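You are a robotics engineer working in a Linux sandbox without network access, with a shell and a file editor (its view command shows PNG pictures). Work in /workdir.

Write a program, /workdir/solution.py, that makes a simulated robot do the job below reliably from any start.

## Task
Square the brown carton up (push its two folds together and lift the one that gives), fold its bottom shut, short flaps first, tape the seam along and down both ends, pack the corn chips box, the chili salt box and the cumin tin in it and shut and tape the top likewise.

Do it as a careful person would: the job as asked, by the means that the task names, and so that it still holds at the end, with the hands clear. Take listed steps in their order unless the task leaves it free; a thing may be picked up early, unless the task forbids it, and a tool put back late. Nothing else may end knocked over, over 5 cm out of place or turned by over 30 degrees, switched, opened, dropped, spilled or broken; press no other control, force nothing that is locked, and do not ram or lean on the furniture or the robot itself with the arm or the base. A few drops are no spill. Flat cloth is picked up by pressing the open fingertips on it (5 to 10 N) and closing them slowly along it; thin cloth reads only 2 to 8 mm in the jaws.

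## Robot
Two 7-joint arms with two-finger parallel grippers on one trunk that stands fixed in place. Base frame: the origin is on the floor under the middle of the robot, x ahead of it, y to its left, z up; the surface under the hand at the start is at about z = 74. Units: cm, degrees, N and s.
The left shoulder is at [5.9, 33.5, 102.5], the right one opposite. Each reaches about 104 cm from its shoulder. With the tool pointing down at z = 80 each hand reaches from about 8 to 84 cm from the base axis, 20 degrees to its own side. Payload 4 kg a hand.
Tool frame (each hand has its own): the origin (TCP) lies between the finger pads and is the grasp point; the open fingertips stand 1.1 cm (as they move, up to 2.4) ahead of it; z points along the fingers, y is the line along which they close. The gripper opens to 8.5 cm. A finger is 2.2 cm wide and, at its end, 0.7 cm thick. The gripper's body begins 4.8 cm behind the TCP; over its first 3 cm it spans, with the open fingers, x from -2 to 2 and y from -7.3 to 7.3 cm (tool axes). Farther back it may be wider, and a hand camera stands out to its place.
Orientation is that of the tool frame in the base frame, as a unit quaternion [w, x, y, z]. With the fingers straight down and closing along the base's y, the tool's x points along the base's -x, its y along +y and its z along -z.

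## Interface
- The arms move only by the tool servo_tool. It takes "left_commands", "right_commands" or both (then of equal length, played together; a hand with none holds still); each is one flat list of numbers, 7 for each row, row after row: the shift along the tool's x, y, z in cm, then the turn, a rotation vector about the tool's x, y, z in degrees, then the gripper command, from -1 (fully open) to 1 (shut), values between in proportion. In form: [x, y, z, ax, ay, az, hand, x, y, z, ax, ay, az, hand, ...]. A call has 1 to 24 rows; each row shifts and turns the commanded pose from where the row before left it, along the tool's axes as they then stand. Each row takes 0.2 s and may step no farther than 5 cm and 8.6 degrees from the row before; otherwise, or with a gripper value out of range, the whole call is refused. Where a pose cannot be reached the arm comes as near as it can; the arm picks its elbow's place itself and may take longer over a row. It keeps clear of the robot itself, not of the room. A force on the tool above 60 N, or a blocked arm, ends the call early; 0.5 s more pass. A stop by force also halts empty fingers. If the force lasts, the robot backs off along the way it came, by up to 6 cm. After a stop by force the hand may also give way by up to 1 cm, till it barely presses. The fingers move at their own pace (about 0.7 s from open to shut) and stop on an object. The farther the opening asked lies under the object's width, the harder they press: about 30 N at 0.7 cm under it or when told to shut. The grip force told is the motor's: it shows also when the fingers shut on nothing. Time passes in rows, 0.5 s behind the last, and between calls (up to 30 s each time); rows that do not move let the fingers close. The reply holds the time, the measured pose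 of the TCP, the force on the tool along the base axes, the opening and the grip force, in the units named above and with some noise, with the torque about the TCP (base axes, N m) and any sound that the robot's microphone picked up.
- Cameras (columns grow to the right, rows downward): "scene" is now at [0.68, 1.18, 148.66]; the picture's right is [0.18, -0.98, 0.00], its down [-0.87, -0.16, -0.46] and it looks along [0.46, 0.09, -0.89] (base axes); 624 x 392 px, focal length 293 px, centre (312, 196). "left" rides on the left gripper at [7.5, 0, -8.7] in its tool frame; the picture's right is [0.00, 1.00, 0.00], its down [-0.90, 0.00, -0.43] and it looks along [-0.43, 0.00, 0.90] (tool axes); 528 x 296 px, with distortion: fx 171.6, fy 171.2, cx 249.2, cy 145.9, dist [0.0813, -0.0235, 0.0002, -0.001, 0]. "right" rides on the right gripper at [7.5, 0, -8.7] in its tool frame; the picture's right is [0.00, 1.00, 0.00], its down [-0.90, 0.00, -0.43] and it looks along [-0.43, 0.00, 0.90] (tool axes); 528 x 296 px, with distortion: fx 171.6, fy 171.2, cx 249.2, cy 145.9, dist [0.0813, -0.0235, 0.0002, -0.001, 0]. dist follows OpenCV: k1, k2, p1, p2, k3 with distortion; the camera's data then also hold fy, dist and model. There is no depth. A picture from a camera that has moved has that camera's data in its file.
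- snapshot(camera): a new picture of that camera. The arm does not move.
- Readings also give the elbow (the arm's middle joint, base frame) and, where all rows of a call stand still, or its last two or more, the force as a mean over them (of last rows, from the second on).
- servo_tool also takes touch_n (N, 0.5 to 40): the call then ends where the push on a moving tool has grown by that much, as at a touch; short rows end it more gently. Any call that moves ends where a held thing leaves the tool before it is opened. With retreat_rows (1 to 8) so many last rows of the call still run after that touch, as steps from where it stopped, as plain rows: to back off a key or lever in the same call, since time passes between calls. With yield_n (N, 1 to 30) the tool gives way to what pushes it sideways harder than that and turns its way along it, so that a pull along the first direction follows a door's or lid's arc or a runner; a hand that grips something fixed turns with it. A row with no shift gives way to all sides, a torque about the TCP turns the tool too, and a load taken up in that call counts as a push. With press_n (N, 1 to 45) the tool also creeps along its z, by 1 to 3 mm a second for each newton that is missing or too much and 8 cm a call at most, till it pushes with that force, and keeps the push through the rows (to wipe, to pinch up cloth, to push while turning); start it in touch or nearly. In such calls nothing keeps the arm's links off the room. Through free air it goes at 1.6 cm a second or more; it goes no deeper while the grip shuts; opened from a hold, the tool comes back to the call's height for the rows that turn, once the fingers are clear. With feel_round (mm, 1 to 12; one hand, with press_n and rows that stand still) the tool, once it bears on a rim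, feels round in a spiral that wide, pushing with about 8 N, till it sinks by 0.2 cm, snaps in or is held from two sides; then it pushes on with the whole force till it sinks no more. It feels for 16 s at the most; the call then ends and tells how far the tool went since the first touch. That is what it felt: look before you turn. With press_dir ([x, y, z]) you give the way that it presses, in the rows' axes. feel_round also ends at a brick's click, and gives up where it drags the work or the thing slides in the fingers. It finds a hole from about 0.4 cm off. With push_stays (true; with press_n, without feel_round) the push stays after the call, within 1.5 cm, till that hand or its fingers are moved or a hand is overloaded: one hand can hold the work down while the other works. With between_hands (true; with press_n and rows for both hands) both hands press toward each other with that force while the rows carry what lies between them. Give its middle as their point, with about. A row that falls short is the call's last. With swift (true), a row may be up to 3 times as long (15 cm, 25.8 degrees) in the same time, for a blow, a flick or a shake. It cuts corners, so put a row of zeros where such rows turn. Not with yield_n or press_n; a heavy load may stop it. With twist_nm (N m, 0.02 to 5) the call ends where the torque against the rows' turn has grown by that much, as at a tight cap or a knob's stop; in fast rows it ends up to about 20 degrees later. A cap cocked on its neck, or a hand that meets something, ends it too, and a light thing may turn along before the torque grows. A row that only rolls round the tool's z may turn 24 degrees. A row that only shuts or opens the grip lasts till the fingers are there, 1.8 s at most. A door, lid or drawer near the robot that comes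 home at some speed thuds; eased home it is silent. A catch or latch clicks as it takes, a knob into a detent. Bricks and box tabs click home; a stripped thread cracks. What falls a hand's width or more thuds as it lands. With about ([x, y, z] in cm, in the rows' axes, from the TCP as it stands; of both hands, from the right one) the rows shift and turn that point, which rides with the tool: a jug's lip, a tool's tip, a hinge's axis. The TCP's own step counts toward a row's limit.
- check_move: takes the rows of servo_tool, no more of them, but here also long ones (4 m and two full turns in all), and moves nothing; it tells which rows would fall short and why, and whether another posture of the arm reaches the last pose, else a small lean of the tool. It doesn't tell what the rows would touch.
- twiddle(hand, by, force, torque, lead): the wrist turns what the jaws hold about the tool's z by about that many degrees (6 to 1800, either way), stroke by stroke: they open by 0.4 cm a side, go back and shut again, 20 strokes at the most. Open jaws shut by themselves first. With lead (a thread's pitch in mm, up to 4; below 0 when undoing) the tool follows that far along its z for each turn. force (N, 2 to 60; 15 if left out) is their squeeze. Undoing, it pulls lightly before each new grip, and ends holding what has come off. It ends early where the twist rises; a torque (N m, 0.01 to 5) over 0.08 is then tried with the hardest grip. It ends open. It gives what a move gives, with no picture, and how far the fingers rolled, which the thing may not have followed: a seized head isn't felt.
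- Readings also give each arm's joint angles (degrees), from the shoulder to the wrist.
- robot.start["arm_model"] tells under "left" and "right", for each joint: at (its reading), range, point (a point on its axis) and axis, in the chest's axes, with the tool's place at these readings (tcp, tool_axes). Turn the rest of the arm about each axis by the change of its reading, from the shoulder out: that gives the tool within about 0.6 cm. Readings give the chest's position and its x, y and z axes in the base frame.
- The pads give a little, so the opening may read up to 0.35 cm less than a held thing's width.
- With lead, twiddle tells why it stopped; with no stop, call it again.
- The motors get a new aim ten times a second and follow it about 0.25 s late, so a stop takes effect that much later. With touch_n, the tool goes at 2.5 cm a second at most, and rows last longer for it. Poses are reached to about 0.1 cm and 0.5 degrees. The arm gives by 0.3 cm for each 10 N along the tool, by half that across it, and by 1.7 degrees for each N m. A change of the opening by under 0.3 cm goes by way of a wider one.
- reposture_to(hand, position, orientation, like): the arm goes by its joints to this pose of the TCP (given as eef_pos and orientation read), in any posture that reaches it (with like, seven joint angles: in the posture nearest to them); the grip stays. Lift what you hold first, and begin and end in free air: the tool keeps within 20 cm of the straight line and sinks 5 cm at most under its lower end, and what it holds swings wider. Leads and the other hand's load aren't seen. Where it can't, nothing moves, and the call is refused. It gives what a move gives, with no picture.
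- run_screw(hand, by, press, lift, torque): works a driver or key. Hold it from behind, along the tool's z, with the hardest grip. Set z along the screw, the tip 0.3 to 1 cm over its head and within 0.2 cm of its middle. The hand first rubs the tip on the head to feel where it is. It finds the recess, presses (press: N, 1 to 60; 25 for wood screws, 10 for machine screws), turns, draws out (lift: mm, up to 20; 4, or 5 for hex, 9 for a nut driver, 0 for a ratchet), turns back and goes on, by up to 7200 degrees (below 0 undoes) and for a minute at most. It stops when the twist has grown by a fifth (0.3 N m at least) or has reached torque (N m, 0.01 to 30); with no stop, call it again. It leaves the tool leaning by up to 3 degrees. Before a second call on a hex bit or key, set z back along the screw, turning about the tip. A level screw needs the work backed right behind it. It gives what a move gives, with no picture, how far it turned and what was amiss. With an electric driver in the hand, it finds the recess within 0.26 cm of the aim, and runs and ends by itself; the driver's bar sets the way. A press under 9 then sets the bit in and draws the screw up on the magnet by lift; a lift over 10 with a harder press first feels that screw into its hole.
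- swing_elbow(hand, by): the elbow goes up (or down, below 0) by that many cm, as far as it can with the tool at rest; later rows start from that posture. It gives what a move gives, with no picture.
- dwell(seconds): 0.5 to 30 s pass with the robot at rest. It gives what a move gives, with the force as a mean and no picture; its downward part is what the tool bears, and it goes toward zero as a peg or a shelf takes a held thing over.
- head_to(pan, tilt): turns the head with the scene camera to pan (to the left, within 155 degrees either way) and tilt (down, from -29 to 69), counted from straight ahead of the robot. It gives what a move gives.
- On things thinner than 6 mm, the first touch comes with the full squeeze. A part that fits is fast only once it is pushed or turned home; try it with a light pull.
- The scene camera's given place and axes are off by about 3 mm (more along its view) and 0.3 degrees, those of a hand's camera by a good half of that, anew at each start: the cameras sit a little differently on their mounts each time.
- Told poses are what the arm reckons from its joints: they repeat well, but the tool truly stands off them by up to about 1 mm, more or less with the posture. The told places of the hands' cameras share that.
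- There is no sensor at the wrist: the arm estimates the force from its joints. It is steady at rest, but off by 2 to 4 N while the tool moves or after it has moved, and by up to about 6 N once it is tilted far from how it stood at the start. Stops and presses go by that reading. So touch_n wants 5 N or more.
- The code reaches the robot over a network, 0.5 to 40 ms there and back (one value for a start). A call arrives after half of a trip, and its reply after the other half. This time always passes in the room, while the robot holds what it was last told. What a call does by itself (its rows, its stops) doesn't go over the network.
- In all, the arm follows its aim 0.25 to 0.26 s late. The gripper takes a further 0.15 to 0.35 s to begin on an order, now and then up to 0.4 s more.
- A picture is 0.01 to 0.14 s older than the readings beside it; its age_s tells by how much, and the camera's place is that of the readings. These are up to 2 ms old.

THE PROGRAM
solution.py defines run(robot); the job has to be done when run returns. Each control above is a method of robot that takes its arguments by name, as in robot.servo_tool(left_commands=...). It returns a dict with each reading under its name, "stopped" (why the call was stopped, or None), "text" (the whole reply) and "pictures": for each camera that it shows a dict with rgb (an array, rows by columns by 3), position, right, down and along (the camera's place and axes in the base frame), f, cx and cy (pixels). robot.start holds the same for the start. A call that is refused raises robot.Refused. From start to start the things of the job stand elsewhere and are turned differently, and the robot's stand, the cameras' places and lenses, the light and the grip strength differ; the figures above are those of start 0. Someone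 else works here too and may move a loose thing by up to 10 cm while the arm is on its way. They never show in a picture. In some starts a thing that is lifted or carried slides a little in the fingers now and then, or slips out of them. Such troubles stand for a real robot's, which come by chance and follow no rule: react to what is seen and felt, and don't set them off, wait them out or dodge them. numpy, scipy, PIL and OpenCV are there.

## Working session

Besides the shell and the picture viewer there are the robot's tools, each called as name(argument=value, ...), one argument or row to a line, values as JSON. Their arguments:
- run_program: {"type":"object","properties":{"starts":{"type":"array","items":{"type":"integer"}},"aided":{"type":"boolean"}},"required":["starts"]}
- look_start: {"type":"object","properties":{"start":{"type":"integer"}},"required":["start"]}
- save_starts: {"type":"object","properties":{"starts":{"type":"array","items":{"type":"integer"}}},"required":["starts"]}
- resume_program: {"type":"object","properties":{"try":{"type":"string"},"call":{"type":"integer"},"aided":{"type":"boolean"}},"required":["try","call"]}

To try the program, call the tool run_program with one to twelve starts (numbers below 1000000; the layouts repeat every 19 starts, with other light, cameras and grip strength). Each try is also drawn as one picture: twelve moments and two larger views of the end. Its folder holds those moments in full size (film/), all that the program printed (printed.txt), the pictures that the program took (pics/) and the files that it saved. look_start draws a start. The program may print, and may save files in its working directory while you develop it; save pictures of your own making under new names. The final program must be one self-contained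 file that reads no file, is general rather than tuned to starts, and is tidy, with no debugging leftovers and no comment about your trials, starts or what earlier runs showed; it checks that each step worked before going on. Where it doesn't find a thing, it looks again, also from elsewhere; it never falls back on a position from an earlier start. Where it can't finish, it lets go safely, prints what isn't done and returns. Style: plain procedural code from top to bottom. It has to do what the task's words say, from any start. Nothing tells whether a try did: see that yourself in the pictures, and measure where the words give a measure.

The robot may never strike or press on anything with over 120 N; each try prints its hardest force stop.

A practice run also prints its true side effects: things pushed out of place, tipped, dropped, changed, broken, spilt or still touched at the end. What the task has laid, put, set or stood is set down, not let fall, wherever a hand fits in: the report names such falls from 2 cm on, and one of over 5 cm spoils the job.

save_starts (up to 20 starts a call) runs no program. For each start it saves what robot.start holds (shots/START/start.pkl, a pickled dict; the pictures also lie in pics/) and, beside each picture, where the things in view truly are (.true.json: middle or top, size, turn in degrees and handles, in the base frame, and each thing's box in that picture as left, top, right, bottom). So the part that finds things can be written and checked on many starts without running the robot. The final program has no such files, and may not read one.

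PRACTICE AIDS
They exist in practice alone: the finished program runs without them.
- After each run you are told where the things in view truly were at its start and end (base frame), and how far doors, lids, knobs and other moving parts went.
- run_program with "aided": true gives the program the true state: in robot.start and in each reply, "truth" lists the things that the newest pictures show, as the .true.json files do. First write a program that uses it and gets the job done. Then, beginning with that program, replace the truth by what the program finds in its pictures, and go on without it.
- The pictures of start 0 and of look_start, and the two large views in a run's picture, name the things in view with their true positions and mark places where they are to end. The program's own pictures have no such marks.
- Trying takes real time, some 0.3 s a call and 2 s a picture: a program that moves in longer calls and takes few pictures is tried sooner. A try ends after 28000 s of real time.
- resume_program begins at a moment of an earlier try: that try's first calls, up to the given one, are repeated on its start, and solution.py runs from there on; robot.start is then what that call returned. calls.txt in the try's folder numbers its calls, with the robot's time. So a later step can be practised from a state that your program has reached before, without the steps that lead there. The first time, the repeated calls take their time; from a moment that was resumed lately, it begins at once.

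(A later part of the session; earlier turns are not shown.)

```bash
cd /workdir; cat src/p2_moves.py src/p4_places.py
```

```text
# ---------------------------------------------------------------- the things' sizes

END, WALL, FLAP = 11.2, 7.65, 7.6      # from the carton's middle to its end walls and long walls; a flap's length
MIDDLE = {'lying': 7.85, 'bottom': 12.6, 'top': 5.3}   # height of the walls' middle, by the side that is up
CARTON = {'flat': [((-11.2, -12.7, 0), (26.2, 12.7, 1.4))],
          'lying': [((-11.4, -12.7, 0), (11.4, 12.7, 15.7))],
          'bottom': [((-11.4, -7.9, 0), (11.4, 7.9, 25.3))],
          'top': [((-11.4, -7.9, 0), (11.4, 7.9, 18)), ((-11.4, -14.5, 10), (11.4, 14.5, 17))]}
GOODS = {'corn chips box': (12, 5.5, 4), 'chili salt box': (8, 4.8, 3.6), 'cumin tin': (5.2, 5.2, 3.8)}
# where the goods go: across the carton, at what level, and how far off their middle they are held
PACKED = {'corn chips box': (0, 0.4, 2), 'chili salt box': (2.8, 4.4, 0), 'cumin tin': (-4.1, 4.4, 0)}
SPREAD = 58                            # how far the top's long flaps stay bent outward for packing
SLANTS, SAG = (40, 30, 20, 10, 0), 4   # the hand's slant on the gun's handle, best first; the lifted gun's sag
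LEG = 5.0                              # how far the tape runs down each end
FIRST, LAST, CUTTING = -12, -63, -37   # the gun's tilt on the first end, on the last end and for the cut
SHAPES = {'tape gun': [((-1.9, -4.5, 0), (8.9, 6.3, 5.8)), ((8, -6.3, 0), (15.4, 1, 5.8)),
                       ((-15.4, -3, 0), (0, -0.6, 4.5))],
          'leaflet': [((-21, -9.7 + 4.5 * k, 0), (21, 9.7, 9 + 9 * k)) for k in range(3)]}
ROLLER = shift(14.15, -5.05, 2.9)      # the tape gun's roller, in the frame of the lying gun
GUN_BALLS = np.array([(-10.6, 5.9, 0, 5.6), (-1, 0, 0, 1.5), (-4, 1, 1.5, 2), (-4, 1, -1.5, 2),
                      (-23, 3.2, 0, 2), (-28, 3.2, 0, 2)])


# ---------------------------------------------------------------- hand poses, in the frame of the thing worked on

def raised(waypoint, height):
    return shift(0, 0, height) @ waypoint[0], waypoint[1]


def paired(rows):
    """Paths for both hands, from rows of (left waypoint, right waypoint)."""
    return dict(zip(HANDS, map(list, zip(*rows))))


def part(paths, first, last=None):
    return {hand: path[first:last] for hand, path in paths.items()}


def on_flat(side, height, lean):
    """Fingertips on the flat carton, left and right of its middle; leaning toward the robot, they reach farther."""
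    return tool_pose((0, 0, tip_z(4)), (7.5 + 10 * side, -lean / 6, height + 2.4 * sind(lean)),
                     Y * sind(lean) - Z * cosd(lean) - side * X * sind(6), side * X), 4.0


def at_left_fold(along, lean):
    """Both fingertips on the table, against the left fold."""
    return tool_pose((-1.1, 0, tip_z(OPEN)), (along - 11, 0, 0.15 + 2.2 * sind(lean)),
                     X * sind(lean) - Z * cosd(lean), -X), OPEN


def hook(along, height, facing, lean=14):
    """The inside of one fingertip at a spot, with the other finger to the left of it."""
    return tool_pose((0, facing * OPEN / 2, tip_z(OPEN)), (along, 0, height),
                     -Z * cosd(lean) - X * sind(lean), facing * Y), OPEN


def folds_squeezed(facing, angle, squeeze, slide=0, lean=4):
    """The hands at both folds, with the right one lifted by an angle about the bottom wall's right crease.

    The flat carton gives only if the right fingertip pushes level with the crease between the two layers.
    """
    height = np.interp(angle, (8, 40), (S.crease, -0.8)) + 15 * sind(angle)
    return at_left_fold(slide + squeeze, lean), hook(11 + slide + 15 * cosd(angle) - squeeze, height, facing)


def corner_hooked(facing, angle, slide, lift=0):
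    """One fingertip on top of the opened carton, the other round its upper right crease."""
    return hook(10.8 + slide + 15 * cosd(angle), 15 * sind(angle) - 1.4 + lift, facing)


def opening_paths(facing):
    """Squeeze the folds, lift the right one, bend the carton past square and let it come back."""
    left, right = folds_squeezed(facing, 0, -1.5)
    away = raised(at_left_fold(1, 15), 14)
    rows = [(raised(left, 7), raised(right, 7)), (left, right)]
    rows += [folds_squeezed(facing, *a) for a in (
        (0, 0.7), (4, 0.7), (4, 2.2), (10, 2.0), (15, 1.4), (20, 0.9), (30, 0.5), (40, 0, 0, 8), (50, 0, 2, 12),
        (60, 0, 6, 18), (70, 0, 10, 25), (80, 0, 13, 32), (90, 0, 14, 36), (98, 0, 14, 36))]
    rows += [(left, corner_hooked(facing, 100, 14)) for left in (rows[-1][0], raised(at_left_fold(11, 36), 1), away)]
    rows += [(away, corner_hooked(facing, angle, 13)) for angle in (108, 116, 124, 131)]
    rows += [(away, corner_hooked(facing, angle, 13, lift))
             for angle, lift in ((120, 0.2), (110, 0.2), (100, 0.4), (90, 1.1), (78, 1.1))]
    return paired(rows + [(away, hook(28, 19, facing, 3))])


def dragging_paths(start, end, lean):
    """Press on the flat carton with both hands and slide it to another place."""
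    step, twist = difference(start, end)

    def press(side, share, height):
        pose, jaws = on_flat(side, height, lean)
        return start @ shift(*step * share) @ turn(twist, share) @ pose, jaws

    return both(press, [(0, 8), (0, 2)] + [(k / 4, 1) for k in range(5)] + [(1, 8)])


def at_end_wall(side, roll, cone, gap, jaws):
    """Both fingertips on an end wall, from the carton's axis; the wrist stands off that axis toward `roll`."""
    up = moved(turn(X, roll), Z)
    camera = 1 if cone < 50 else -1
    return tool_pose((1.1 * camera, 0, tip_z(jaws)), side * (END + 0.2 + gap) * X,
                     -side * X * cosd(cone) - up * sind(cone), camera * up), jaws


def carry_paths(start, end, before, after, angle, roll, cone, lift=1.2):
    """Squeeze the carton's ends, lift it, roll it by an angle about its length and set it down at `end`."""
    step, twist = difference(start, end)
    offset = moved(turn(X, -angle), Z) * (3.0 if angle == 0 else 1.6 * (after == 'top'))
    jaws = 4.0 if angle else 6.0

    def hold(side, share, above, gap, rise=0):
        height = MIDDLE[before] * cosd(angle * share) + MIDDLE[after] * abs(sind(angle * share)) + above
        middle = start @ shift(*step * share + height * Z) @ turn(twist, share) @ turn(X, angle * share)
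        return raised((middle @ shift(*offset) @ at_end_wall(side, roll, cone, gap, jaws)[0], jaws), rise)

    rise = 6 if angle else 11
    return both(hold, [(0, 0, 2.5, rise), (0, 0, 1.5), (0, 0, -0.6)] + [(k / 6, lift, -0.6) for k in range(7)]
                + [(1, 0, -0.6), (1, 0, 1.5), (1, 0, 2.5, rise)])


def at_flap(out, crease, angle, gap, radius, lean, jaws, face=1):
    """Both fingertips on a flap's outer (face 1) or inner (-1) side; at angle 0 the flap stands upright."""
    normal = face * (out * cosd(angle) + Z * sind(angle))
    spot = crease + radius * (Z * cosd(angle) - out * sind(angle)) + (0.2 + gap) * normal
    z, x = -Z * cosd(lean) - out * sind(lean), out * cosd(lean) - Z * sind(lean)
    return tool_pose((0, 0, tip_z(jaws)), spot + 1.1 * abs(x @ normal) * normal, z, x), jaws


def short_flap_paths(up):
    """Bend both short flaps in, well past level, so that they stay level."""
    def push(side, angle, gap=0, rise=0):
        lean = np.interp(angle, (10, 60), (2, 9))
        return raised(at_flap(side * X, side * END * X + (MIDDLE[up] + 4.7) * Z, angle, gap, 6, lean, 5), rise)

    return both(push, [(0, 2.5, 5), (0, 2.5)] + [(a,) for a in np.linspace(0, 152, 11)]
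                + [(a,) for a in np.linspace(135, 70, 5)] + [(70, 0, 9)])


def long_flap_paths(up):
    """Press both long flaps shut."""
    def push(side, angle, gap=0, rise=0):
        lean = np.interp(angle, (10, 70), (2, 22))
        return raised(at_flap(side * Y, side * WALL * Y + (MIDDLE[up] + 5.1) * Z, angle, gap, 5.5, lean, 8), rise)

    spread = SPREAD * (up == 'top')
    out = 3 + spread / 10
    return both(push, [(-spread, out, 7 + spread / 10), (-spread, out)] + [(a,) for a in np.linspace(-spread, 96, 10)]
                + [(a,) for a in (75, 55, 35)] + [(35, 0, 8)])


def spreading_paths():
    """Bend both long flaps of the top outward, to let a hand in."""
    def push(side, angle, gap=0, rise=0):
        return raised(at_flap(side * Y, side * WALL * Y + (MIDDLE['top'] + 5.1) * Z, angle, gap, 6, 12, 8, -1), rise)

    return both(push, [(0, 1.3, 7), (0, 1.3)] + [(a,) for a in np.linspace(0, -100, 8)] + [(-70,), (-45,), (-45, 0, 8)])


def gun_grip(slant):
    """The tool's pose on the gun's handle, in the roller's frame."""
    return tool_pose(np.zeros(3), (-19, 3.25, 0.3), X * sind(slant) - Z * cosd(slant), X)


def roller_at(along, height, tilt):
    """The roller's frame over the seam; at tilt 0 the gun hangs straight down from its handle."""
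    return tool_pose(np.zeros(3), (along, 0, height), Y, X * sind(tilt) - Z * cosd(tilt))


def on_lid(along, height, lean):
    """The open fingertips on both long flaps, astride the seam."""
    out = X * cosd(35) - Y * sind(35)
    return tool_pose((1.1 * np.sign(lean), 0, tip_z(OPEN)), (along, 0, height),
                     -Z * cosd(lean) - out * sind(lean), out), OPEN


def beside_lid(along, height, lean):
    pose, jaws = on_lid(along, height, lean)
    return shift(0, -16, 8) @ pose, jaws


def taping_paths(up, grip):
    """An outline of the taping: the left hand holds the flaps ahead of the gun, then behind it."""
    lid = MIDDLE[up] + 5.3
    ahead, behind = (6, lid, 15), (-6, lid, -10)
    left = ([raised(on_lid(*ahead), 9)] + [on_lid(*ahead)] * 4 + [raised(on_lid(*ahead), 4)]
            + [beside_lid(*ahead), beside_lid(*behind), raised(on_lid(*behind), 4)]
            + [on_lid(*behind)] * 5 + [raised(on_lid(*behind), 9)])
    right = ([(-17, -3, FIRST), (-14.5, -LEG, FIRST), (-12, -LEG, FIRST), (-12, 1.5, FIRST)] + [(-5, 1, FIRST)] * 3
             + [(8, 1, CUTTING)] * 3 + [(12, 1, LAST), (12, -LEG, LAST), (12, -LEG, CUTTING), (15, -LEG, CUTTING),
                                        (17, -3, CUTTING)])
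    return {'left': left, 'right': [(roller_at(x, lid + z, tilt) @ grip, 0.0) for x, z, tilt in right]}


def gun_paths(frame, grip, jaws):
    return {'right': [raised((frame @ ROLLER @ grip, jaws), height) for height in (9, 0, 14)]}


def moving_path(name, start, end, clearing, spin, facing, way):
    """Take one of the goods from above, carry it at some height and set it down."""
    _, breadth, height = S.size[name]
    jaws = breadth + 2

    def grasp(at, side):
        return at @ tool_pose(np.zeros(3), (-side * PACKED[name][2], 0, height - 1.2), -Z, side * X)

    pick, place = grasp(start @ turn(Z, spin), 1), grasp(end, facing)
    high, over = (shift(0, 0, TABLE_Z + clearing - pose[2, 3]) @ pose for pose in (pick, place))
    angle = wrap(yaw_of(over) - yaw_of(high))
    angle -= 360 * np.sign(angle) * way
    between = [shift(*(over - high)[:3, 3] * k / 3) @ high @ turn(Z, -angle * k / 3) for k in range(4)]
    return ([raised((pick, jaws), 11), (pick, jaws)] + [(pose, 0.0) for pose in [pick, *between, place]]
            + [(place, breadth + 1.2), (over, breadth + 1.2)])


# ---------------------------------------------------------------- choosing where to work

def patch(low, high, height=3):
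    """Points all over a rectangle, a little above the table."""
    xs, ys = (np.linspace(a, b, 2 + int((b - a) / 2.5)) for a, b in zip(low[:2], high))
    return np.array([(x, y, height) for x in xs for y in ys])


def spare(frame, points, skip='carton'):
    """How far points of a frame stay from the other things."""
    return box_gap(moved(frame, points), 0, [skip])


def free_way(start, end, points):
    """Whether points of the carton come no nearer than 1 cm to another thing on its way."""
    step, twist = difference(start, end)
    least = min(1.0, spare(start, points) - 0.2)
    return all(spare(start @ shift(*step * k / 8) @ turn(twist, k / 8), points) > least for k in range(1, 9))


def inside_table(frame, points):
    """How far points of a frame stay from the table's front edge and its left edge."""
    return moved(np.linalg.inv(S.table) @ frame, points)[:, :2].min()


@contextmanager
def supposing(**changes):
    """Plan for a while as if things were otherwise."""
    before = {key: getattr(S, key) for key in changes}
    vars(S).update(changes)
    try:
        yield
    finally:
        vars(S).update(before)


def grown(boxes, margin):
    return [(np.subtract(low, (margin, margin, 0)), np.add(high, (margin, margin, 0))) for low, high in boxes]


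def carton_at(frame):
    """Suppose that the carton stands at a place, give or take a little."""
    return supposing(where={**S.where, 'carton': frame}, shape={**S.shape, 'carton': grown(CARTON[S.stance], 1.4)})


def footprint(margin, height=3):
    return patch(*grown(CARTON[S.stance], margin)[0], height)


def plan_with(load, paths, skip):
    """Plan as if the right hand held this load."""
    with supposing(load={**S.load, 'right': load}):
        return plan(paths, skip)


def gun_balls(grip):
    return np.column_stack([moved(np.linalg.inv(grip), GUN_BALLS[:, :3]), GUN_BALLS[:, 3]])


def opening_options(frame):
    return {facing: placed(frame, opening_paths(facing)) for facing in (-1, 1)}


def dragging_options(start, end):
    return {lean: dragging_paths(start, end, lean) for lean in (0, 25)}


def rolling_options(frame, before, after, angle):
    return {(roll, cone): carry_paths(frame, frame, before, after, angle, -np.sign(angle) * roll, cone)
            for cone in (28, 38) for roll in (55, 35, 20, 70)}


def sliding_options(start, end, up):
    lift = 1.2 if free_way(start, end, footprint(0.6)) else 7
    return {(roll, cone): carry_paths(start, end, up, up, 0, roll, cone, lift)
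            for cone in (80, 86) for roll in (0, -15, 15)}


def moving_options(name, start, end, clearing):
    """Ways to move one of the goods in which the hand fits beside it."""
    spins = range(0, 360, 45 if S.size[name] == GOODS['cumin tin'] else 180)
    paths = {(hand, spin, facing, way): moving_path(name, start, end, clearing, spin, facing, way)
             for hand in HANDS for way in (0, 1) for spin in spins for facing in (1, -1)}
    return {key: {key[0]: path} for key, path in paths.items()
            if min(hand_room(raised(path[1], height), [name]) for height in (0, 4, 8)) > 0}


def packing_options(name, start, carton):
    """Ways into the carton, so high that even a thing that hangs askew in the fingers clears the flaps."""
    return moving_options(name, start, carton @ shift(0, *PACKED[name][:2]) @ turn(Z, 90), 20 + 0.7 * GOODS[name][0])


def grid(xs, ys, yaws, wanted):
    """Frames on the table, the most like the wanted (x, y, yaw) first."""
    places = sorted(((x, y, yaw) for x in xs for y in ys for yaw in yaws),
                    key=lambda place: np.linalg.norm(np.subtract(place, wanted) * (1, 0.7, 0.4)))
    return [on_table(*place) for place in places]


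def first_good(frames, plans, most=40, least=0.1):
    """The first frame whose plans are all good; failing that, the best of the first few, or None."""
    best, best_mark = None, least
    for count, frame in enumerate(frames):
        mark = 1
        for found in plans(frame):
            mark = min(mark, mark_of(found))
            if mark <= best_mark:
                break
        if mark > best_mark:
            best, best_mark = frame, mark
        if best_mark >= GOOD or count >= (5 * most if best is None else most):
            break
    return best


def choose_flat_place(least):
    """The nearest place to which the flat carton can be slid so that the hands fit beside its folds."""
    start = S.where['carton']
    area = footprint(0)
    beside = np.array([(-14, y, 3) for y in (-5, 0, 5)] + [(x, y, 4) for x in (28, 31) for y in (-2, 2)])
    places = []
    for dx in range(-18, 13, 3):
        for dy in range(-14, 15, 2):
            for angle in range(-30, 31, 6):
                frame = shift(dx, dy, 0) @ start @ shift(7.5, 0, 0) @ turn(Z, angle) @ shift(-7.5, 0, 0)
                room = spare(frame, np.vstack([area, beside]))
                if room > 1 and inside_table(frame, [(-11, -9, 0), (26, -9, 0)]) > 0:
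                    cost = np.hypot(dx, dy) + abs(angle) / 5 + abs(wrap(yaw_of(frame) + 92)) / 4 - 4 * min(room, 3)
                    places.append((cost, frame))

    def plans(frame):
        yield best_plan(opening_options(frame), ['carton'], GOOD)
        yield best_plan(dragging_options(start, frame), ['carton'], GOOD)

    return first_good((frame for _, frame in sorted(places, key=lambda place: place[0])
                       if free_way(start, frame, area)), plans, 20, least)


def carton_places(frames, room):
    """Those frames where the carton stands on the table, clear of the things by some room, and can be carried to.

    Its present place stands in for frames so near that it is not worth moving there.
    """
    here, body = S.where['carton'], patch((-11.4, -8), (11.4, 8))
    return (frame for frame in (here if alike(frame, here, 1.2, 3) else frame for frame in frames)
            if inside_table(frame, [(-11.4, 0, 0), (11.4, 0, 0)]) > -1.5 and inside_table(frame, body) > -4.5
            and spare(frame, room) > 1 and free_way(here, frame, footprint(0, 7)))


def way_to(frame):
    if frame is not S.where['carton']:
        yield best_plan(sliding_options(S.where['carton'], frame, S.stance), ['carton'], GOOD)


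def sealing_plans(frame):
    grip = gun_grip(SLANTS[0] + SAG)
    yield plan_with(gun_balls(grip), placed(frame, taping_paths(S.stance, grip)), ['carton', 'tape gun'])
    for paths in (short_flap_paths, long_flap_paths):
        yield plan_with(NO_LOAD, placed(frame, paths(S.stance)), ['carton'])


def choose_sealing_place():
    """Where both arms can fold and tape."""
    frames = [S.where['carton']] + grid(range(34, 52, 2), range(-27, 4, 3), range(-145, -114, 5), (41, -15, -130))
    return first_good(carton_places(frames, footprint(1)),
                      lambda frame: chain(sealing_plans(frame), way_to(frame)), 60, 0.3)


def choose_rolling_place(rolls):
    """Where both arms can roll the carton."""
    def plans(frame):
        for roll in reversed(rolls):
            yield best_plan(rolling_options(frame, *roll), ['carton'], GOOD)

    frames = [S.where['carton']] + grid(range(36, 68, 3), range(-33, 4, 3), range(-102, -70, 6), (42, -19, -96))
    return first_good(carton_places(frames, patch((-16, -14), (16, 14))),
                      lambda frame: chain(plans(frame), way_to(frame)))


def choose_packing_place(names):
    """Where the top flaps can be spread and a hand can bring these goods."""
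    names = [name for name in names if name in S.where]

    def plans(frame):
        with carton_at(frame):
            options = {name: packing_options(name, S.where.pop(name), frame) for name in names}
        if not all(options.values()):
            yield None
        for count, name in enumerate(names, 1):
            yield best_plan(options[name], [*names[:count], 'carton'], GOOD)
        yield plan(placed(frame, spreading_paths()), ['carton'])

    frames = grid(range(32, 60, 3), range(-33, 1, 3), range(-150, -79, 10), (39, -16, -125))
    return first_good(carton_places(frames, footprint(1)), lambda frame: chain(plans(frame), way_to(frame)))


def choose_place_apart(name):
    """The nearest place for the carton that leaves a hand room beside one of the goods."""
    def plans(frame):
        with carton_at(frame):
            room = moving_options(name, S.where[name], S.where[name], 15)
        return way_to(frame) if room else [None]

    x, y, yaw = *S.where['carton'][:2, 3], yaw_of(S.where['carton'])
    steps = np.arange(-12, 13, 3)
    return first_good(carton_places(grid(x + steps, y + steps, yaw + 3 * steps[3:6], (x, y, yaw)), footprint(1)), plans)


def choose_spot(name, carton):
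    """Where one of the goods is out of the way of the carton, here and at its next place."""
    start, around = S.where[name], patch(*S.shape[name][0])
    needed = moved(carton, footprint(0))

    def room(frame):
        return min(8, spare(frame, around, name), ball_gap(needed, np.zeros(len(needed)), moved(frame, around), 0))

    frames = [frame for frame in grid(range(26, 74, 2), range(-50, 36, 2), (0, 45, 90, 135), (50, 20, 0))
              if inside_table(frame, around) > 2.5 and room(frame) > 3.5]
    return first_good(sorted(frames, key=lambda frame: -room(frame) // 1.5),
                      lambda frame: [best_plan(moving_options(name, start, frame, 15), [name], GOOD)], 15)


def gun_plan(frame, slant, jaws=5.5):
    return plan_with(NO_LOAD, gun_paths(frame, gun_grip(slant), jaws), ['tape gun'])


def choose_gun_place(slant=SLANTS[0]):
    """Where the gun is easy to take, and out of the arms' way while they turn the carton."""
    area = patch((-15.4, -6.3), (15.4, 6.3))
    frames = [frame for frame in grid(range(38, 100, 4), range(-78, -30, 4), range(-15, 61, 15), (54, -72, 15))
              if inside_table(frame, area) > 4 and spare(frame, area, 'tape gun') > 12]
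    frame = first_good(frames, lambda frame: [gun_plan(frame, slant)])
    return S.where.get('tape gun', S.home) if frame is None else frame
```

```bash
cd /workdir; cat src/p3_seeing.py src/p3z_finding.py
```

```text
# ---------------------------------------------------------------- what the things look like
# A model has boxes that block the view, and samples: rows of point, tangent, kind and weight.
# A sample expects an edge along its tangent, or a colour (with a negative weight: not that colour).

EDGE, BINS = 0, 12
RED, GREEN, YELLOW, ORANGE, WHITE, WOOD = range(BINS, BINS + 6)
PAINT = {'corn chips box': YELLOW, 'chili salt box': RED, 'cumin tin': GREEN}


def spots(points, kind, weight, tangents=(0, 0, 0)):
    samples = np.zeros((len(points), 8))
    samples[:, :3], samples[:, 3:6], samples[:, 6], samples[:, 7] = points, tangents, kind, weight
    return samples


def line(corners, spacing, kind=EDGE, weight=1.0):
    """Samples along the straight pieces from corner to corner."""
    pieces = []
    for a, b in zip(np.array(corners[:-1], float), corners[1:]):
        count = max(1, round(np.linalg.norm(b - a) / spacing))
        pieces.append(spots(a + (np.arange(count)[:, None] + 0.5) / count * (b - a), kind, weight, b - a))
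    return np.vstack(pieces)


def oblong(x, y, z, middle=0.0):
    return [(a * x, middle + b * y, z) for a, b in ((-1, -1), (1, -1), (1, 1), (-1, 1), (-1, -1))]


def circle(radius, z, kind=EDGE, weight=1.0, count=16):
    a = np.arange(count) * 360 / count
    return spots(np.column_stack([radius * cosd(a), radius * sind(a), 0 * a + z]), kind, weight,
                 np.column_stack([-sind(a), cosd(a), 0 * a]))


def block(low, high):
    return shift(*np.add(low, high) / 2), np.subtract(high, low) / 2


def drum(radius, low, high):
    """Boxes that fill an upright cylinder."""
    return [(turn(Z, angle) @ shift(0, 0, (low + high) / 2), (0.92 * radius, 0.38 * radius, (high - low) / 2))
            for angle in range(0, 180, 45)]


def model_of(boxes, *samples):
    return SimpleNamespace(boxes=list(boxes), samples=np.vstack(samples))


def joined(parts):
    """One model from pairs of a pose and a model."""
    return model_of([(pose @ box, half) for pose, part in parts for box, half in part.boxes],
                    *(np.hstack([moved(pose, part.samples[:, :3]), part.samples[:, 3:6] @ pose[:3, :3].T,
                                 part.samples[:, 6:]]) for pose, part in parts))


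def print_model():
    """The green words on a long wall."""
    return model_of([], line(oblong(7.7, 0.7, 0, 0.4), 1.3, GREEN, 0.8),
                    line(oblong(9.1, 3.2, 0, -0.6), 1.8, GREEN, -0.5), line(oblong(8.15, 1.37, 0, 0.38), 1.4))


def flat_model():
    parts = [(shift(15.05, 0, 1.3), print_model())]
    for side in (-1, 1):
        rim = [(-11.1, 0, 0.6), (-10.9, 12.3 * side, 0.6), (3.8, 12.3 * side, 1.2), (4.3, 12.7 * side, 1.3),
               (25.8, 12.7 * side, 1.3), (26, 0, 1.3)]
        slot = [line([(x, 5 * side, 1.25), (x, 12.4 * side, 1.25)], 1, EDGE, 1.5) for x in (3.7, 4.4)]
        parts.append((np.eye(4), model_of([], line(rim, 1.5), *slot)))
    return joined(parts)


def flap_model(half, bent, taped):
    """A flap that stands up from its crease, with its outside toward x."""
    rim = [(0.15, half, 0), (0.15, -half, 0), (0.15, -half, FLAP), (0.15, half, FLAP)]
    edges = (rim[:2], bent), (rim[1:3], True), (rim[2:], not taped), (rim[::3], True)
    return model_of([block((-0.2, -half, 0), (0.2, half, FLAP))], *(line(ends, 1.5) for ends, shown in edges if shown))


def carton_model(stance):
    if stance == 'flat':
        return flat_model()
    parts = []
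    for spin in (0, 180):
        walls = model_of([block((11, -7.9, -4.7), (11.4, 7.9, 4.7)), block((-11.4, 7.5, -5.1), (11.4, 7.9, 5.1))],
                         *(line([(x, 7.8, -4.9), (x, 7.8, 4.9)], 1.5) for x in (-11.3, 11.3)))
        parts += [(turn(Z, spin), walls), (turn(Z, spin) @ shift(0, -7.9, 0) @ turn(X, 90), print_model())]
    for (end, long, spin), angle in S.flaps.items():
        out, up, half = (WALL, 5.1, 10.75) if long else (END, 4.7, 7.25)
        crease = turn(X, 180 * (end == 'bottom')) @ turn(Z, spin + 90 * long) @ shift(out, 0, up)
        parts.append((crease @ turn(Y, -angle), flap_model(half, abs(angle) > 30, long and end in S.taped)))
    rolled = turn(X, {'top': 0, 'lying': -90, 'bottom': 180}[stance])
    return joined([(shift(0, 0, MIDDLE[stance]) @ rolled, joined(parts))])


def tape_model():
    """The tape on the seam, from the middle of the lid."""
    return model_of([], *(line([(-11, y, 0), (11, y, 0)], 1, ORANGE, weight)
                          for y, weight in ((-5.5, -1), (-0.8, 1), (0.8, 1), (5.5, -1))))


def box_model(size, paint, labelled):
    x, y, z = np.divide(size, 2)
    parts = []
    for face, a, b, c in ((np.eye(4), x, y, z), (turn(X, 90), x, z, y), (turn(X, -90), x, z, y),
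                          (turn(Y, 90), z, y, x), (turn(Y, -90), z, y, x)):
        parts.append((face, model_of([], line(oblong(a - 0.3, b - 0.3, c), 1.3, paint),
                                     line(oblong(a + 0.7, b + 0.7, c), 1.6, paint, -0.7),
                                     line(oblong(a, b, c), 1.3, EDGE, 0.5))))
    body = [line(oblong(x - 0.5, y - 0.5, z), 1), line(oblong(x - 1, y - 1, z), 1, WHITE)] if labelled else []
    parts.append((np.eye(4), model_of([block((-x, -y, -z), (x, y, z))], np.zeros((0, 8)), *body)))
    return joined([(shift(0, 0, z), joined(parts))])


def tin_model(labelled):
    label = [circle(2.1, 1.9), circle(1.5, 1.9, WHITE)] if labelled else []
    beside = (3.4, -2), (3.4, 0), (3.4, 2), (2, 2.9), (2, -2.9)
    return model_of(drum(2.6, -1.9, 1.9), circle(2.35, 1.9, GREEN), circle(2.35, -1.9, GREEN), *label,
                    *(circle(2.6, z, GREEN) for z in (-1.2, 0, 1.2)), *(circle(2.6, z) for z in (-1.9, 1.9)),
                    *(circle(radius, z, GREEN, -0.7) for radius, z in beside))


def good_model(name, size):
    """One of the goods, as it stands at first or tipped over to another height."""
    upright = size == GOODS[name]
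    if name != 'cumin tin':
        return box_model(size, PAINT[name], upright)
    return joined([(shift(0, 0, size[2] / 2) @ turn(X, 0 if upright else 90), tin_model(upright))])


def gun_model():
    roll = model_of(drum(5.4, 0.5, 5.5), circle(1.2, 5.8, RED, 1, 8), circle(3.1, 5.5, RED), circle(4.6, 5.5, ORANGE),
                    circle(4.6, 5.5, RED, -1), circle(5.4, 3, ORANGE), circle(3.65, 5.5, count=24),
                    circle(3.95, 5.5, count=24), circle(5.42, 5.5, count=32))
    handle = model_of([block((-6.3, -1, 1), (6.3, 1, 4.7))], line(oblong(5.9, 0.5, 4.7), 1.2, RED),
                      line(oblong(6.3, 1, 2.8), 1.2, RED), line(oblong(6.3, 1.02, 4.5), 1.2),
                      *(line(oblong(7.1, 1.8, z), 1.5, RED, -0.7) for z in (1, 4.7)))
    return joined([(shift(3.55, 0.95, 0), roll), (shift(-9, -1.8, 0), handle)])


def leaflet_model():
    sheet = model_of([block((-21, 0, -0.3), (21, 29.7, 0))], line(oblong(21, 14.85, 0, 14.85), 2.5),
                     line(oblong(19.8, 13.7, 0, 14.85), 3, WHITE), line(oblong(22.5, 16.3, 0, 14.85), 3, WHITE, -1),
                     line([(-19, 15, 0), (19, 15, 0)], 3, WHITE))
    return joined([(shift(0, -9.25, 0) @ turn(X, 63.2), sheet)])


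def table_model():
    """The table's front left corner."""
    def rim(inset):
        return [(60, inset, 0), (inset, inset, 0), (inset, 36, 0)]

    return model_of([], line(rim(0), 2.5), line(rim(1.5), 2.5, WOOD), line(rim(-3), 2.5, WOOD, -1))


def form_of(name):
    """How a thing stands: the carton's stance, or the size of one of the goods along its frame's axes."""
    return S.stance if name == 'carton' else S.size.get(name)


def model_for(name, form=None):
    if name in GOODS:
        return good_model(name, form or form_of(name))
    if name == 'carton':
        return carton_model(form or form_of(name))
    return gun_model() if name == 'tape gun' else leaflet_model()


# ---------------------------------------------------------------- seeing

def ramp(value, low, high):
    return np.clip((value - low) / (high - low), 0, 1)


def tones(rgb):
    """How red, how yellow and how bright each pixel is."""
    log = np.log(rgb.astype(np.float32) + 8)
    return log[..., 0] - log[..., 1], log[..., 1] - log[..., 2], log.mean(-1)


def usual_tones(rgb):
    """The tones of the lit wood and card in a picture, which tell the camera's colour cast."""
    red, yellow, bright = tones(rgb)
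    lit = (bright > np.median(bright)) & (yellow > 0.3)
    return [np.median(tone[lit]) for tone in (red, yellow, bright)]


def feature_maps(rgb, usual):
    """For each pixel, how much it looks like an edge of each direction and like each colour."""
    red, yellow, bright = (tone - level for tone, level in zip(tones(rgb), usual))
    channels = np.dstack([np.log(rgb.mean(-1) + 25), 0.8 * yellow * ramp(bright, -1.6, -0.6)]).astype(np.float32)
    down, right = np.mgrid[-7:8, -7:8]
    maps = []
    for angle in np.arange(BINS) * 180 / BINS:
        along, across = right * cosd(angle) + down * sind(angle), down * cosd(angle) - right * sind(angle)
        kernel = across * np.exp(-along ** 2 / 18 - across ** 2 / 1.6)
        slope = cv2.filter2D(channels, -1, kernel / (kernel * across).sum())
        slope = np.hypot(slope[..., 0], slope[..., 1])
        maps.append(slope / (slope + 0.04))
    colours = [ramp(red - 0.6 * yellow, 0.15, 0.45),
               ramp(0.6 * yellow - red, 0.04, 0.16) * ramp(-red, 0.02, 0.08),
               ramp(yellow, 0.15, 0.35) * ramp(-red, -0.17, -0.08),
               ramp(yellow, 0.12, 0.26) * ramp(red, 0.06, 0.14),
               ramp(-yellow, 0.04, 0.12) * ramp(-red, 0.02, 0.09) * ramp(bright, -0.9, -0.4),
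               ramp(yellow, -0.06, 0.02) * ramp(-red, -0.2, -0.12) * ramp(bright, -1.1, -0.6)]
    return np.array(maps + [colour * ramp(bright, -2.1, -1.5) for colour in colours], np.float32)


def view_of(camera, picture):
    """A picture without lens distortion, with its maps and the depth at which the arms block it."""
    lens = np.array([[picture['f'], 0, picture['cx']], [0, picture.get('fy', picture['f']), picture['cy']], [0, 0, 1]])
    rows, columns = picture['rgb'].shape[:2]
    u, v = cv2.initUndistortRectifyMap(lens, np.array(picture.get('dist', [0] * 5), float), None, lens,
                                       (columns, rows), cv2.CV_32FC1)
    rgb = cv2.remap(np.ascontiguousarray(picture['rgb']), u, v, cv2.INTER_CUBIC, borderMode=cv2.BORDER_REPLICATE)
    eye, axes = np.array(picture['position']), np.array([picture[key] for key in ('right', 'down', 'along')])
    down, right = np.mgrid[:rows:4, :columns:4]
    rays = np.dstack([right, down, 1 + 0 * down]) @ np.linalg.inv(lens @ axes).T
    depth = np.where((np.minimum(u, v) > 3) & (u < columns - 4) & (v < rows - 4), 500.0, 0)[::4, ::4]
    square = (rays * rays).sum(-1, keepdims=True)
    for hand in HANDS:
        balls, radii = resting_balls(hand)
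        middle = rays @ (balls[0, 0] - eye).T / square
        half = middle ** 2 - (((balls[0, 0] - eye) ** 2).sum(-1) - (1.15 * radii) ** 2) / square
        front = middle - np.sqrt(np.maximum(half, 0))
        depth = np.minimum(depth, np.where((half > 0) & (front > 1), front, 500).min(-1))
    return SimpleNamespace(eye=eye, matrix=lens @ axes @ shift(*-eye)[:3], f=picture['f'], rays=rays, depth=depth,
                           maps=feature_maps(rgb, S.usual[camera]), levels={}, close=camera in HANDS)


def entry(boxes, eye, rays):
    """How far along each ray the first of the boxes begins."""
    first = np.full(rays.shape[:-1], np.inf)
    for pose, half in boxes:
        origin, way = (eye - pose[:3, 3]) @ pose[:3, :3], rays @ pose[:3, :3] + 1e-9
        near, far = (-origin / way - half / abs(way)).max(-1), (-origin / way + half / abs(way)).min(-1)
        first = np.minimum(first, np.where((near < far) & (near > 0), near, np.inf))
    return first


def unblocked(views, name):
    """The views, with the depth at which the arms or the other things hide one thing."""
    boxes = [(pose @ box, half) for n, pose in S.where.items() if n != name for box, half in model_for(n).boxes]
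    return [SimpleNamespace(**{**vars(view), 'depth': cv2.erode(
        np.minimum(view.depth, entry(boxes, view.eye, view.rays)).astype(np.float32), None)}) for view in views]


def level(view, pixels):
    """The maps for matching within so many pixels, stacked; clutter scores nothing on average."""
    radius = min((0, 1, 2, 3, 5, 8, 12), key=lambda r: abs(r - pixels))
    if radius not in view.levels:
        size, wide = (2 * radius + 1,) * 2, (4 * radius + 13,) * 2
        edges = [cv2.dilate(layer, np.ones(size, np.uint8)) for layer in view.maps[:BINS]]
        view.levels[radius] = np.vstack([3 * (layer - cv2.blur(layer, wide)) for layer in edges]
                                        + [cv2.blur(layer, size) for layer in view.maps[BINS:]])
    return view.levels[radius]


def in_sight(model, pose, eye):
    """The samples that the thing itself does not hide, and that do not lie before it if they are meant to miss it."""
    eye = moved(np.linalg.inv(pose), eye)
    rays = model.samples[:, :3] - eye
    hit = entry(model.boxes, eye, rays)
    return model.samples[np.where(model.samples[:, 7] < 0, (hit > 1.5) | (abs(hit - 1) < 0.002),
                                  hit > 1 - 0.5 / np.linalg.norm(rays, axis=1))].astype(np.float32)


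def match(model, views, poses, tolerance):
    """For poses near one another: how well the pictures agree with each, and the weight of the samples seen."""
    score, seen = np.zeros((2, len(poses)))
    for view in views:
        samples = in_sight(model, poses[len(poses) // 2], view.eye)
        matrices = (view.matrix @ poses).astype(np.float32)
        (u, v, w), (du, dv, dw) = (np.moveaxis(matrices[..., :3] @ samples[:, i:i + 3].T, 1, 0) for i in (0, 3))
        w = np.maximum(w + matrices[:, 2, 3:], 1e-3)
        u, v = (u + matrices[:, 0, 3:]) / w, (v + matrices[:, 1, 3:]) / w
        free = len(samples) and (cv2.remap(view.depth, u / 4, v / 4, cv2.INTER_NEAREST) > w) & (w > 3)
        if np.any(free):
            direction = np.rint(np.arctan2(dv - v * dw, du - u * dw) * np.float32(BINS / np.pi)) % BINS
            layer = np.where(samples[:, 6] == EDGE, direction, samples[:, 6])
            maps = level(view, tolerance * view.f / w[free].mean())
            values = cv2.remap(maps, u, v + layer * view.maps.shape[1], cv2.INTER_LINEAR)
            weights = samples[:, 7] * (1.5 if view.close else 1)
            score += ((values - 0.25 * (weights > 0) * (0.3 + 0.7 * (layer >= BINS))) * free) @ weights
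            seen += free @ np.maximum(weights, 0)
    return score, seen


def certainty(score, seen):
    return score / np.sqrt(seen + 15)


def refine(model, views, pose, step, moves=(0, 1, 5), pivot=None):
    """Shift and turn a pose by ever smaller steps to where the pictures agree best.

    The moves are numbered: 0 to 2 shift along the thing's axes, 3 to 5 turn it about them.
    """
    pivot = shift(*(model.samples[:, :3].mean(0) if pivot is None else pivot))
    lever = np.sqrt(((model.samples[:, :3] - pivot[:3, 3]) ** 2).sum(1).mean())
    while step > 0.05:
        near = np.eye(4)[None]
        for move in np.eye(6)[list(moves)]:
            steps = [shift(*k * step * move[:3]) @ turn(move[3:], np.degrees(k * step / lever)) for k in (-1, 0, 1)]
            near = (near[:, None] @ steps).reshape(-1, 4, 4)
        for _ in range(4):
            poses = pose @ pivot @ near @ np.linalg.inv(pivot)
            score, seen = match(model, views, poses, step * 0.7)
            best = np.argmax(score - 1e-3 * np.abs(near - np.eye(4)).sum((1, 2)))
            pose = poses[best]
            if best == len(poses) // 2:
                break
        step /= 2
    return SimpleNamespace(pose=pose, seen=seen[best], quality=score[best] / (seen[best] + 15),
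                           certainty=certainty(score[best], seen[best]))


def search(model, views, centre, reach, swing):
    """The best match within so many cm and degrees of a pose."""
    size = np.sqrt(model.samples[:, :3].var(0).sum())
    step = np.clip(size / 7, 1, 2)
    turn_step = np.degrees(step / size)
    offsets = np.arange(-(reach // step), reach // step + 1) * step
    shifts = np.zeros((len(offsets) ** 2, 4, 4))
    shifts[:, :2, 3] = [(x, y) for x in offsets for y in offsets]
    pivot = shift(*model.samples[:, :3].mean(0))
    poses = np.array([centre @ pivot @ turn(Z, k * turn_step) @ np.linalg.inv(pivot) + shifts
                      for k in np.arange(-(swing // turn_step), swing // turn_step + 1)])
    scores = np.array([certainty(*match(model, views, layer, 0.7 * step)) for layer in poses])
    peaks = [centre]
    for _ in range(5):
        k, i = np.unravel_index(scores.argmax(), scores.shape)
        peaks.append(poses[k, i])
        scores[max(0, k - 2):k + 3, np.abs(shifts - shifts[i]).max((1, 2)) < 1.6 * step] = -np.inf
    return max((refine(model, views, pose, step / 2, (0, 1, 5) if swing else (0, 1)) for pose in peaks),
               key=lambda found: found.certainty)


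def flap_angle(views, flap):
    """The angle at which the pictures show one of the flaps."""
    def agreement(angle):
        S.flaps[flap] = angle
        return match(carton_model(S.stance), views, S.where['carton'][None], 0.3)[0][0] - abs(angle - expected) / 20

    expected = S.flaps[flap]
    S.flaps[flap] = max(range(-80, 116, 4), key=agreement)
    return S.flaps[flap]


# ---------------------------------------------------------------- finding the things

def settle(name, form, frame):
    """Note how a thing stands, and where."""
    S.where[name] = frame
    if name == 'carton':
        S.stance, S.shape[name] = form, CARTON[form]
    elif name in GOODS:
        S.size[name], S.shape[name] = form, [((-form[0] / 2, -form[1] / 2, 0), (form[0] / 2, form[1] / 2, form[2]))]


def take_view(camera):
    """A new view; the head camera's place is corrected by what the hands' cameras have shown."""
    picture = S.robot.snapshot(camera=camera)['pictures'][camera]
    error = np.median(S.head_errors, axis=0) * (camera == 'scene')
    view = view_of(camera, {**picture, 'position': picture['position'] + moved(turn(Z, S.pan), error)})
    view.pan, view.error = S.pan, error
    return view


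def turn_head(pan):
    S.pan, S.last = pan, S.robot.head_to(pan=float(pan), tilt=55)


def look(frame):
    """Views of a place, from the head and from the hands that are near it."""
    pan = np.degrees(np.arctan2(frame[1, 3], frame[0, 3]))
    if abs(pan - S.pan) > 25:
        turn_head(pan)
    return [take_view('scene')] + [take_view(hand) for hand in HANDS if apart(aim(hand), frame)[0] < 42]


def shows_paint(name, model, views, pose):
    """Whether the pictures show the colour of one of the goods where it should be."""
    own = model.samples[(model.samples[:, 6] == PAINT[name]) & (model.samples[:, 7] > 0)]
    score, seen = match(model_of(model.boxes, own), views, pose[None], 0.3)
    return score[0] > -0.15 * seen[0]


def sighting(name, views, guesses):
    """The best match for a thing near any of the guesses (form, pose, cm, degrees); None if it is a poor one."""
    views = unblocked(views, name)
    matches = [(search(model_for(name, form), views, pose, reach, 0 if form == GOODS['cumin tin'] else swing), form)
               for form, pose, reach, swing in guesses]
    found, form = max(matches, key=lambda pair: pair[0].certainty)
    found.form, model = form, model_for(name, form)
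    if name in GOODS and not shows_paint(name, model, views, found.pose):
        return None
    close = refine(model, [view for view in views if view.close], found.pose, 0.4, (0, 1))
    if close.seen > 60 and close.quality > 0.24:
        found.pose, found.quality = close.pose, close.quality
        for view in views:
            far = None if view.close else refine(model, [view], close.pose, 0.8, (0, 1))
            if far and far.seen > 80 and far.quality > 0.3:
                S.head_errors.append(view.error + moved(turn(Z, -view.pan), (close.pose - far.pose)[:3, 3]))
    return found if found.quality > 0.17 else None


def forms_of(name):
    """One of the goods stands upright, unless it has fallen on its side."""
    length, breadth, height = GOODS[name]
    return [(length, breadth, height)] + [(length, height, breadth)] * (name in S.handled)


def nearby(name):
    """Guesses for a thing near its last place; the carton may also be as the last move should have left it."""
    if name in GOODS:
        return [(form, S.where[name], 13, 90) for form in forms_of(name)]
    return [(form, pose, 13, 30) for form, pose in [(form_of(name), S.where[name])] + S.hoped * (name == 'carton')]


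def anywhere(name):
    """Guesses for a thing all over the table."""
    if name in GOODS:
        return [(form, on_table(60, -15, 0), 45, 90) for form in forms_of(name)]
    if name in S.where:
        return [(form, pose, 40, 90) for form, pose, _, _ in nearby(name)]
    return [(form_of(name), on_table(62, -24, -90), 58, 180 if name == 'tape gun' else 90)]


def in_carton(name):
    """Guesses for one of the goods on the carton's floor, or on another of the goods."""
    return [(form, S.where['carton'] @ shift(0, 0, level) @ turn(Z, 90), 8, 90)
            for form in forms_of(name) for level in (0.4, 4.4)[:1 + len(S.packed)]]


def find(name, views, guesses):
    """Search for a thing and note where it is; tells whether it was found."""
    found = sighting(name, views, guesses)
    if found and found.pose[2, 3] > TABLE_Z + 0.2:
        S.packed.add(name)
        S.where.pop(name, None)
    elif found:
        settle(name, found.form, found.pose)
        S.hoped = [] if name == 'carton' else S.hoped
    return bool(found)


def locate(name):
    """Look where a thing is now, and whether any of the others has been moved."""
    views = look(S.where[name])
    if not find(name, views, nearby(name)):
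        raise Failed(f'the {name} is not to be seen at its place')
    for neighbour in [n for n in S.where if n != name]:
        still = refine(model_for(neighbour), unblocked(views, neighbour), S.where[neighbour], 0.4)
        if still.seen > 25 and still.quality < 0.12:
            found = sighting(neighbour, views, nearby(neighbour))
            if found and found.quality > 0.25:
                settle(neighbour, found.form, found.pose)
    return views


def lookouts():
    """Views from ever more places: with the hands aside, with the head turned, with a hand over the table."""
    for hand in HANDS:
        park(hand)
    views = [take_view(hand) for hand in HANDS]
    for pans in ((-35, 0), (30, -65)):
        for pan in pans:
            turn_head(pan)
            views.append(take_view('scene'))
        yield views
    for hand, x, y in (('left', 45, 10), ('left', 42, -16), ('right', 52, -50), ('right', 58, -22)):
        chosen = best_plan({yaw: {hand: [(downward(x, y, 108, yaw), S.goal[hand][1])]} for yaw in (180, 90, 270, 0)})
        if chosen:
            take_up(chosen)
            yield look(on_table(x, y, 0))
    for hand in HANDS:
        park(hand)


def survey():
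    """Find every thing anew that is neither held nor packed; a hidden one counts as where it was last seen."""
    missing = [name for name in ('leaflet', 'tape gun', 'carton', *GOODS) if name not in {*S.packed, *S.held.values()}]
    for views in lookouts():
        for name in list(missing):
            inside = in_carton(name) if name in S.handled and S.stance == 'top' else []
            at_its_place = name in S.where and find(name, views, nearby(name) + inside)
            if at_its_place or find(name, views, anywhere(name) + inside):
                missing.remove(name)
        if S.table is None:
            from_head = unblocked([view for view in views if not view.close], None)
            found = search(table_model(), from_head, on_table(28, 15, -80), 30, 60)
            S.table = found.pose if found.quality > 0.3 else None
        if S.table is not None and not missing:
            return
    missing = [name for name in missing if name not in (*S.where, 'leaflet')] + ['table'] * (S.table is None)
    if missing:
        raise Failed('cannot find the ' + ' or the '.join(missing))


def look_at_grip():
    """Measure how the tape gun sits in the right hand."""
    S.load['right'] = NO_LOAD
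    view = take_view('right')
    gun = pose_of('right') @ np.linalg.inv(ROLLER @ S.grip)
    found = max((refine(gun_model(), [view], gun, step, (0, 2, 4, 5), (-4.85, -1.8, 3.2)) for step in (0.8, 1.6, 3.2)),
                key=lambda found: found.certainty)
    if found.quality > 0.4:
        S.grip = np.linalg.inv(found.pose @ ROLLER) @ pose_of('right')
    S.load['right'] = gun_balls(S.grip)
    if found.quality <= 0.4:
        raise Failed('the tape gun does not sit well in the hand')
```

```bash
cd /workdir; cp solution.py /tmp/clean.py; (OMP_NUM_THREADS=1 SOL=/tmp/clean.py timeout 500 python3 dev/mock.py 21 29 40 48 59 > /tmp/m1.txt 2>&1 &) ; OMP_NUM_THREADS=1 SOL=/tmp/clean.py timeout 500 python3 dev/mock.py 23 33 44 52 67 > /tmp/m2.txt 2>&1; sleep 30; tail -n 30 /tmp/m1.txt /tmp/m2.txt | cut -c1-220
```

```text
==> /tmp/m1.txt <==
Traceback (most recent call last):
  File "/workdir/dev/mock.py", line 38, in <module>
    @wrapping('pick_up')
     ^^^^^^^^
NameError: name 'wrapping' is not defined

==> /tmp/m2.txt <==
Traceback (most recent call last):
  File "/workdir/dev/mock.py", line 38, in <module>
    @wrapping('pick_up')
     ^^^^^^^^
NameError: name 'wrapping' is not defined
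```

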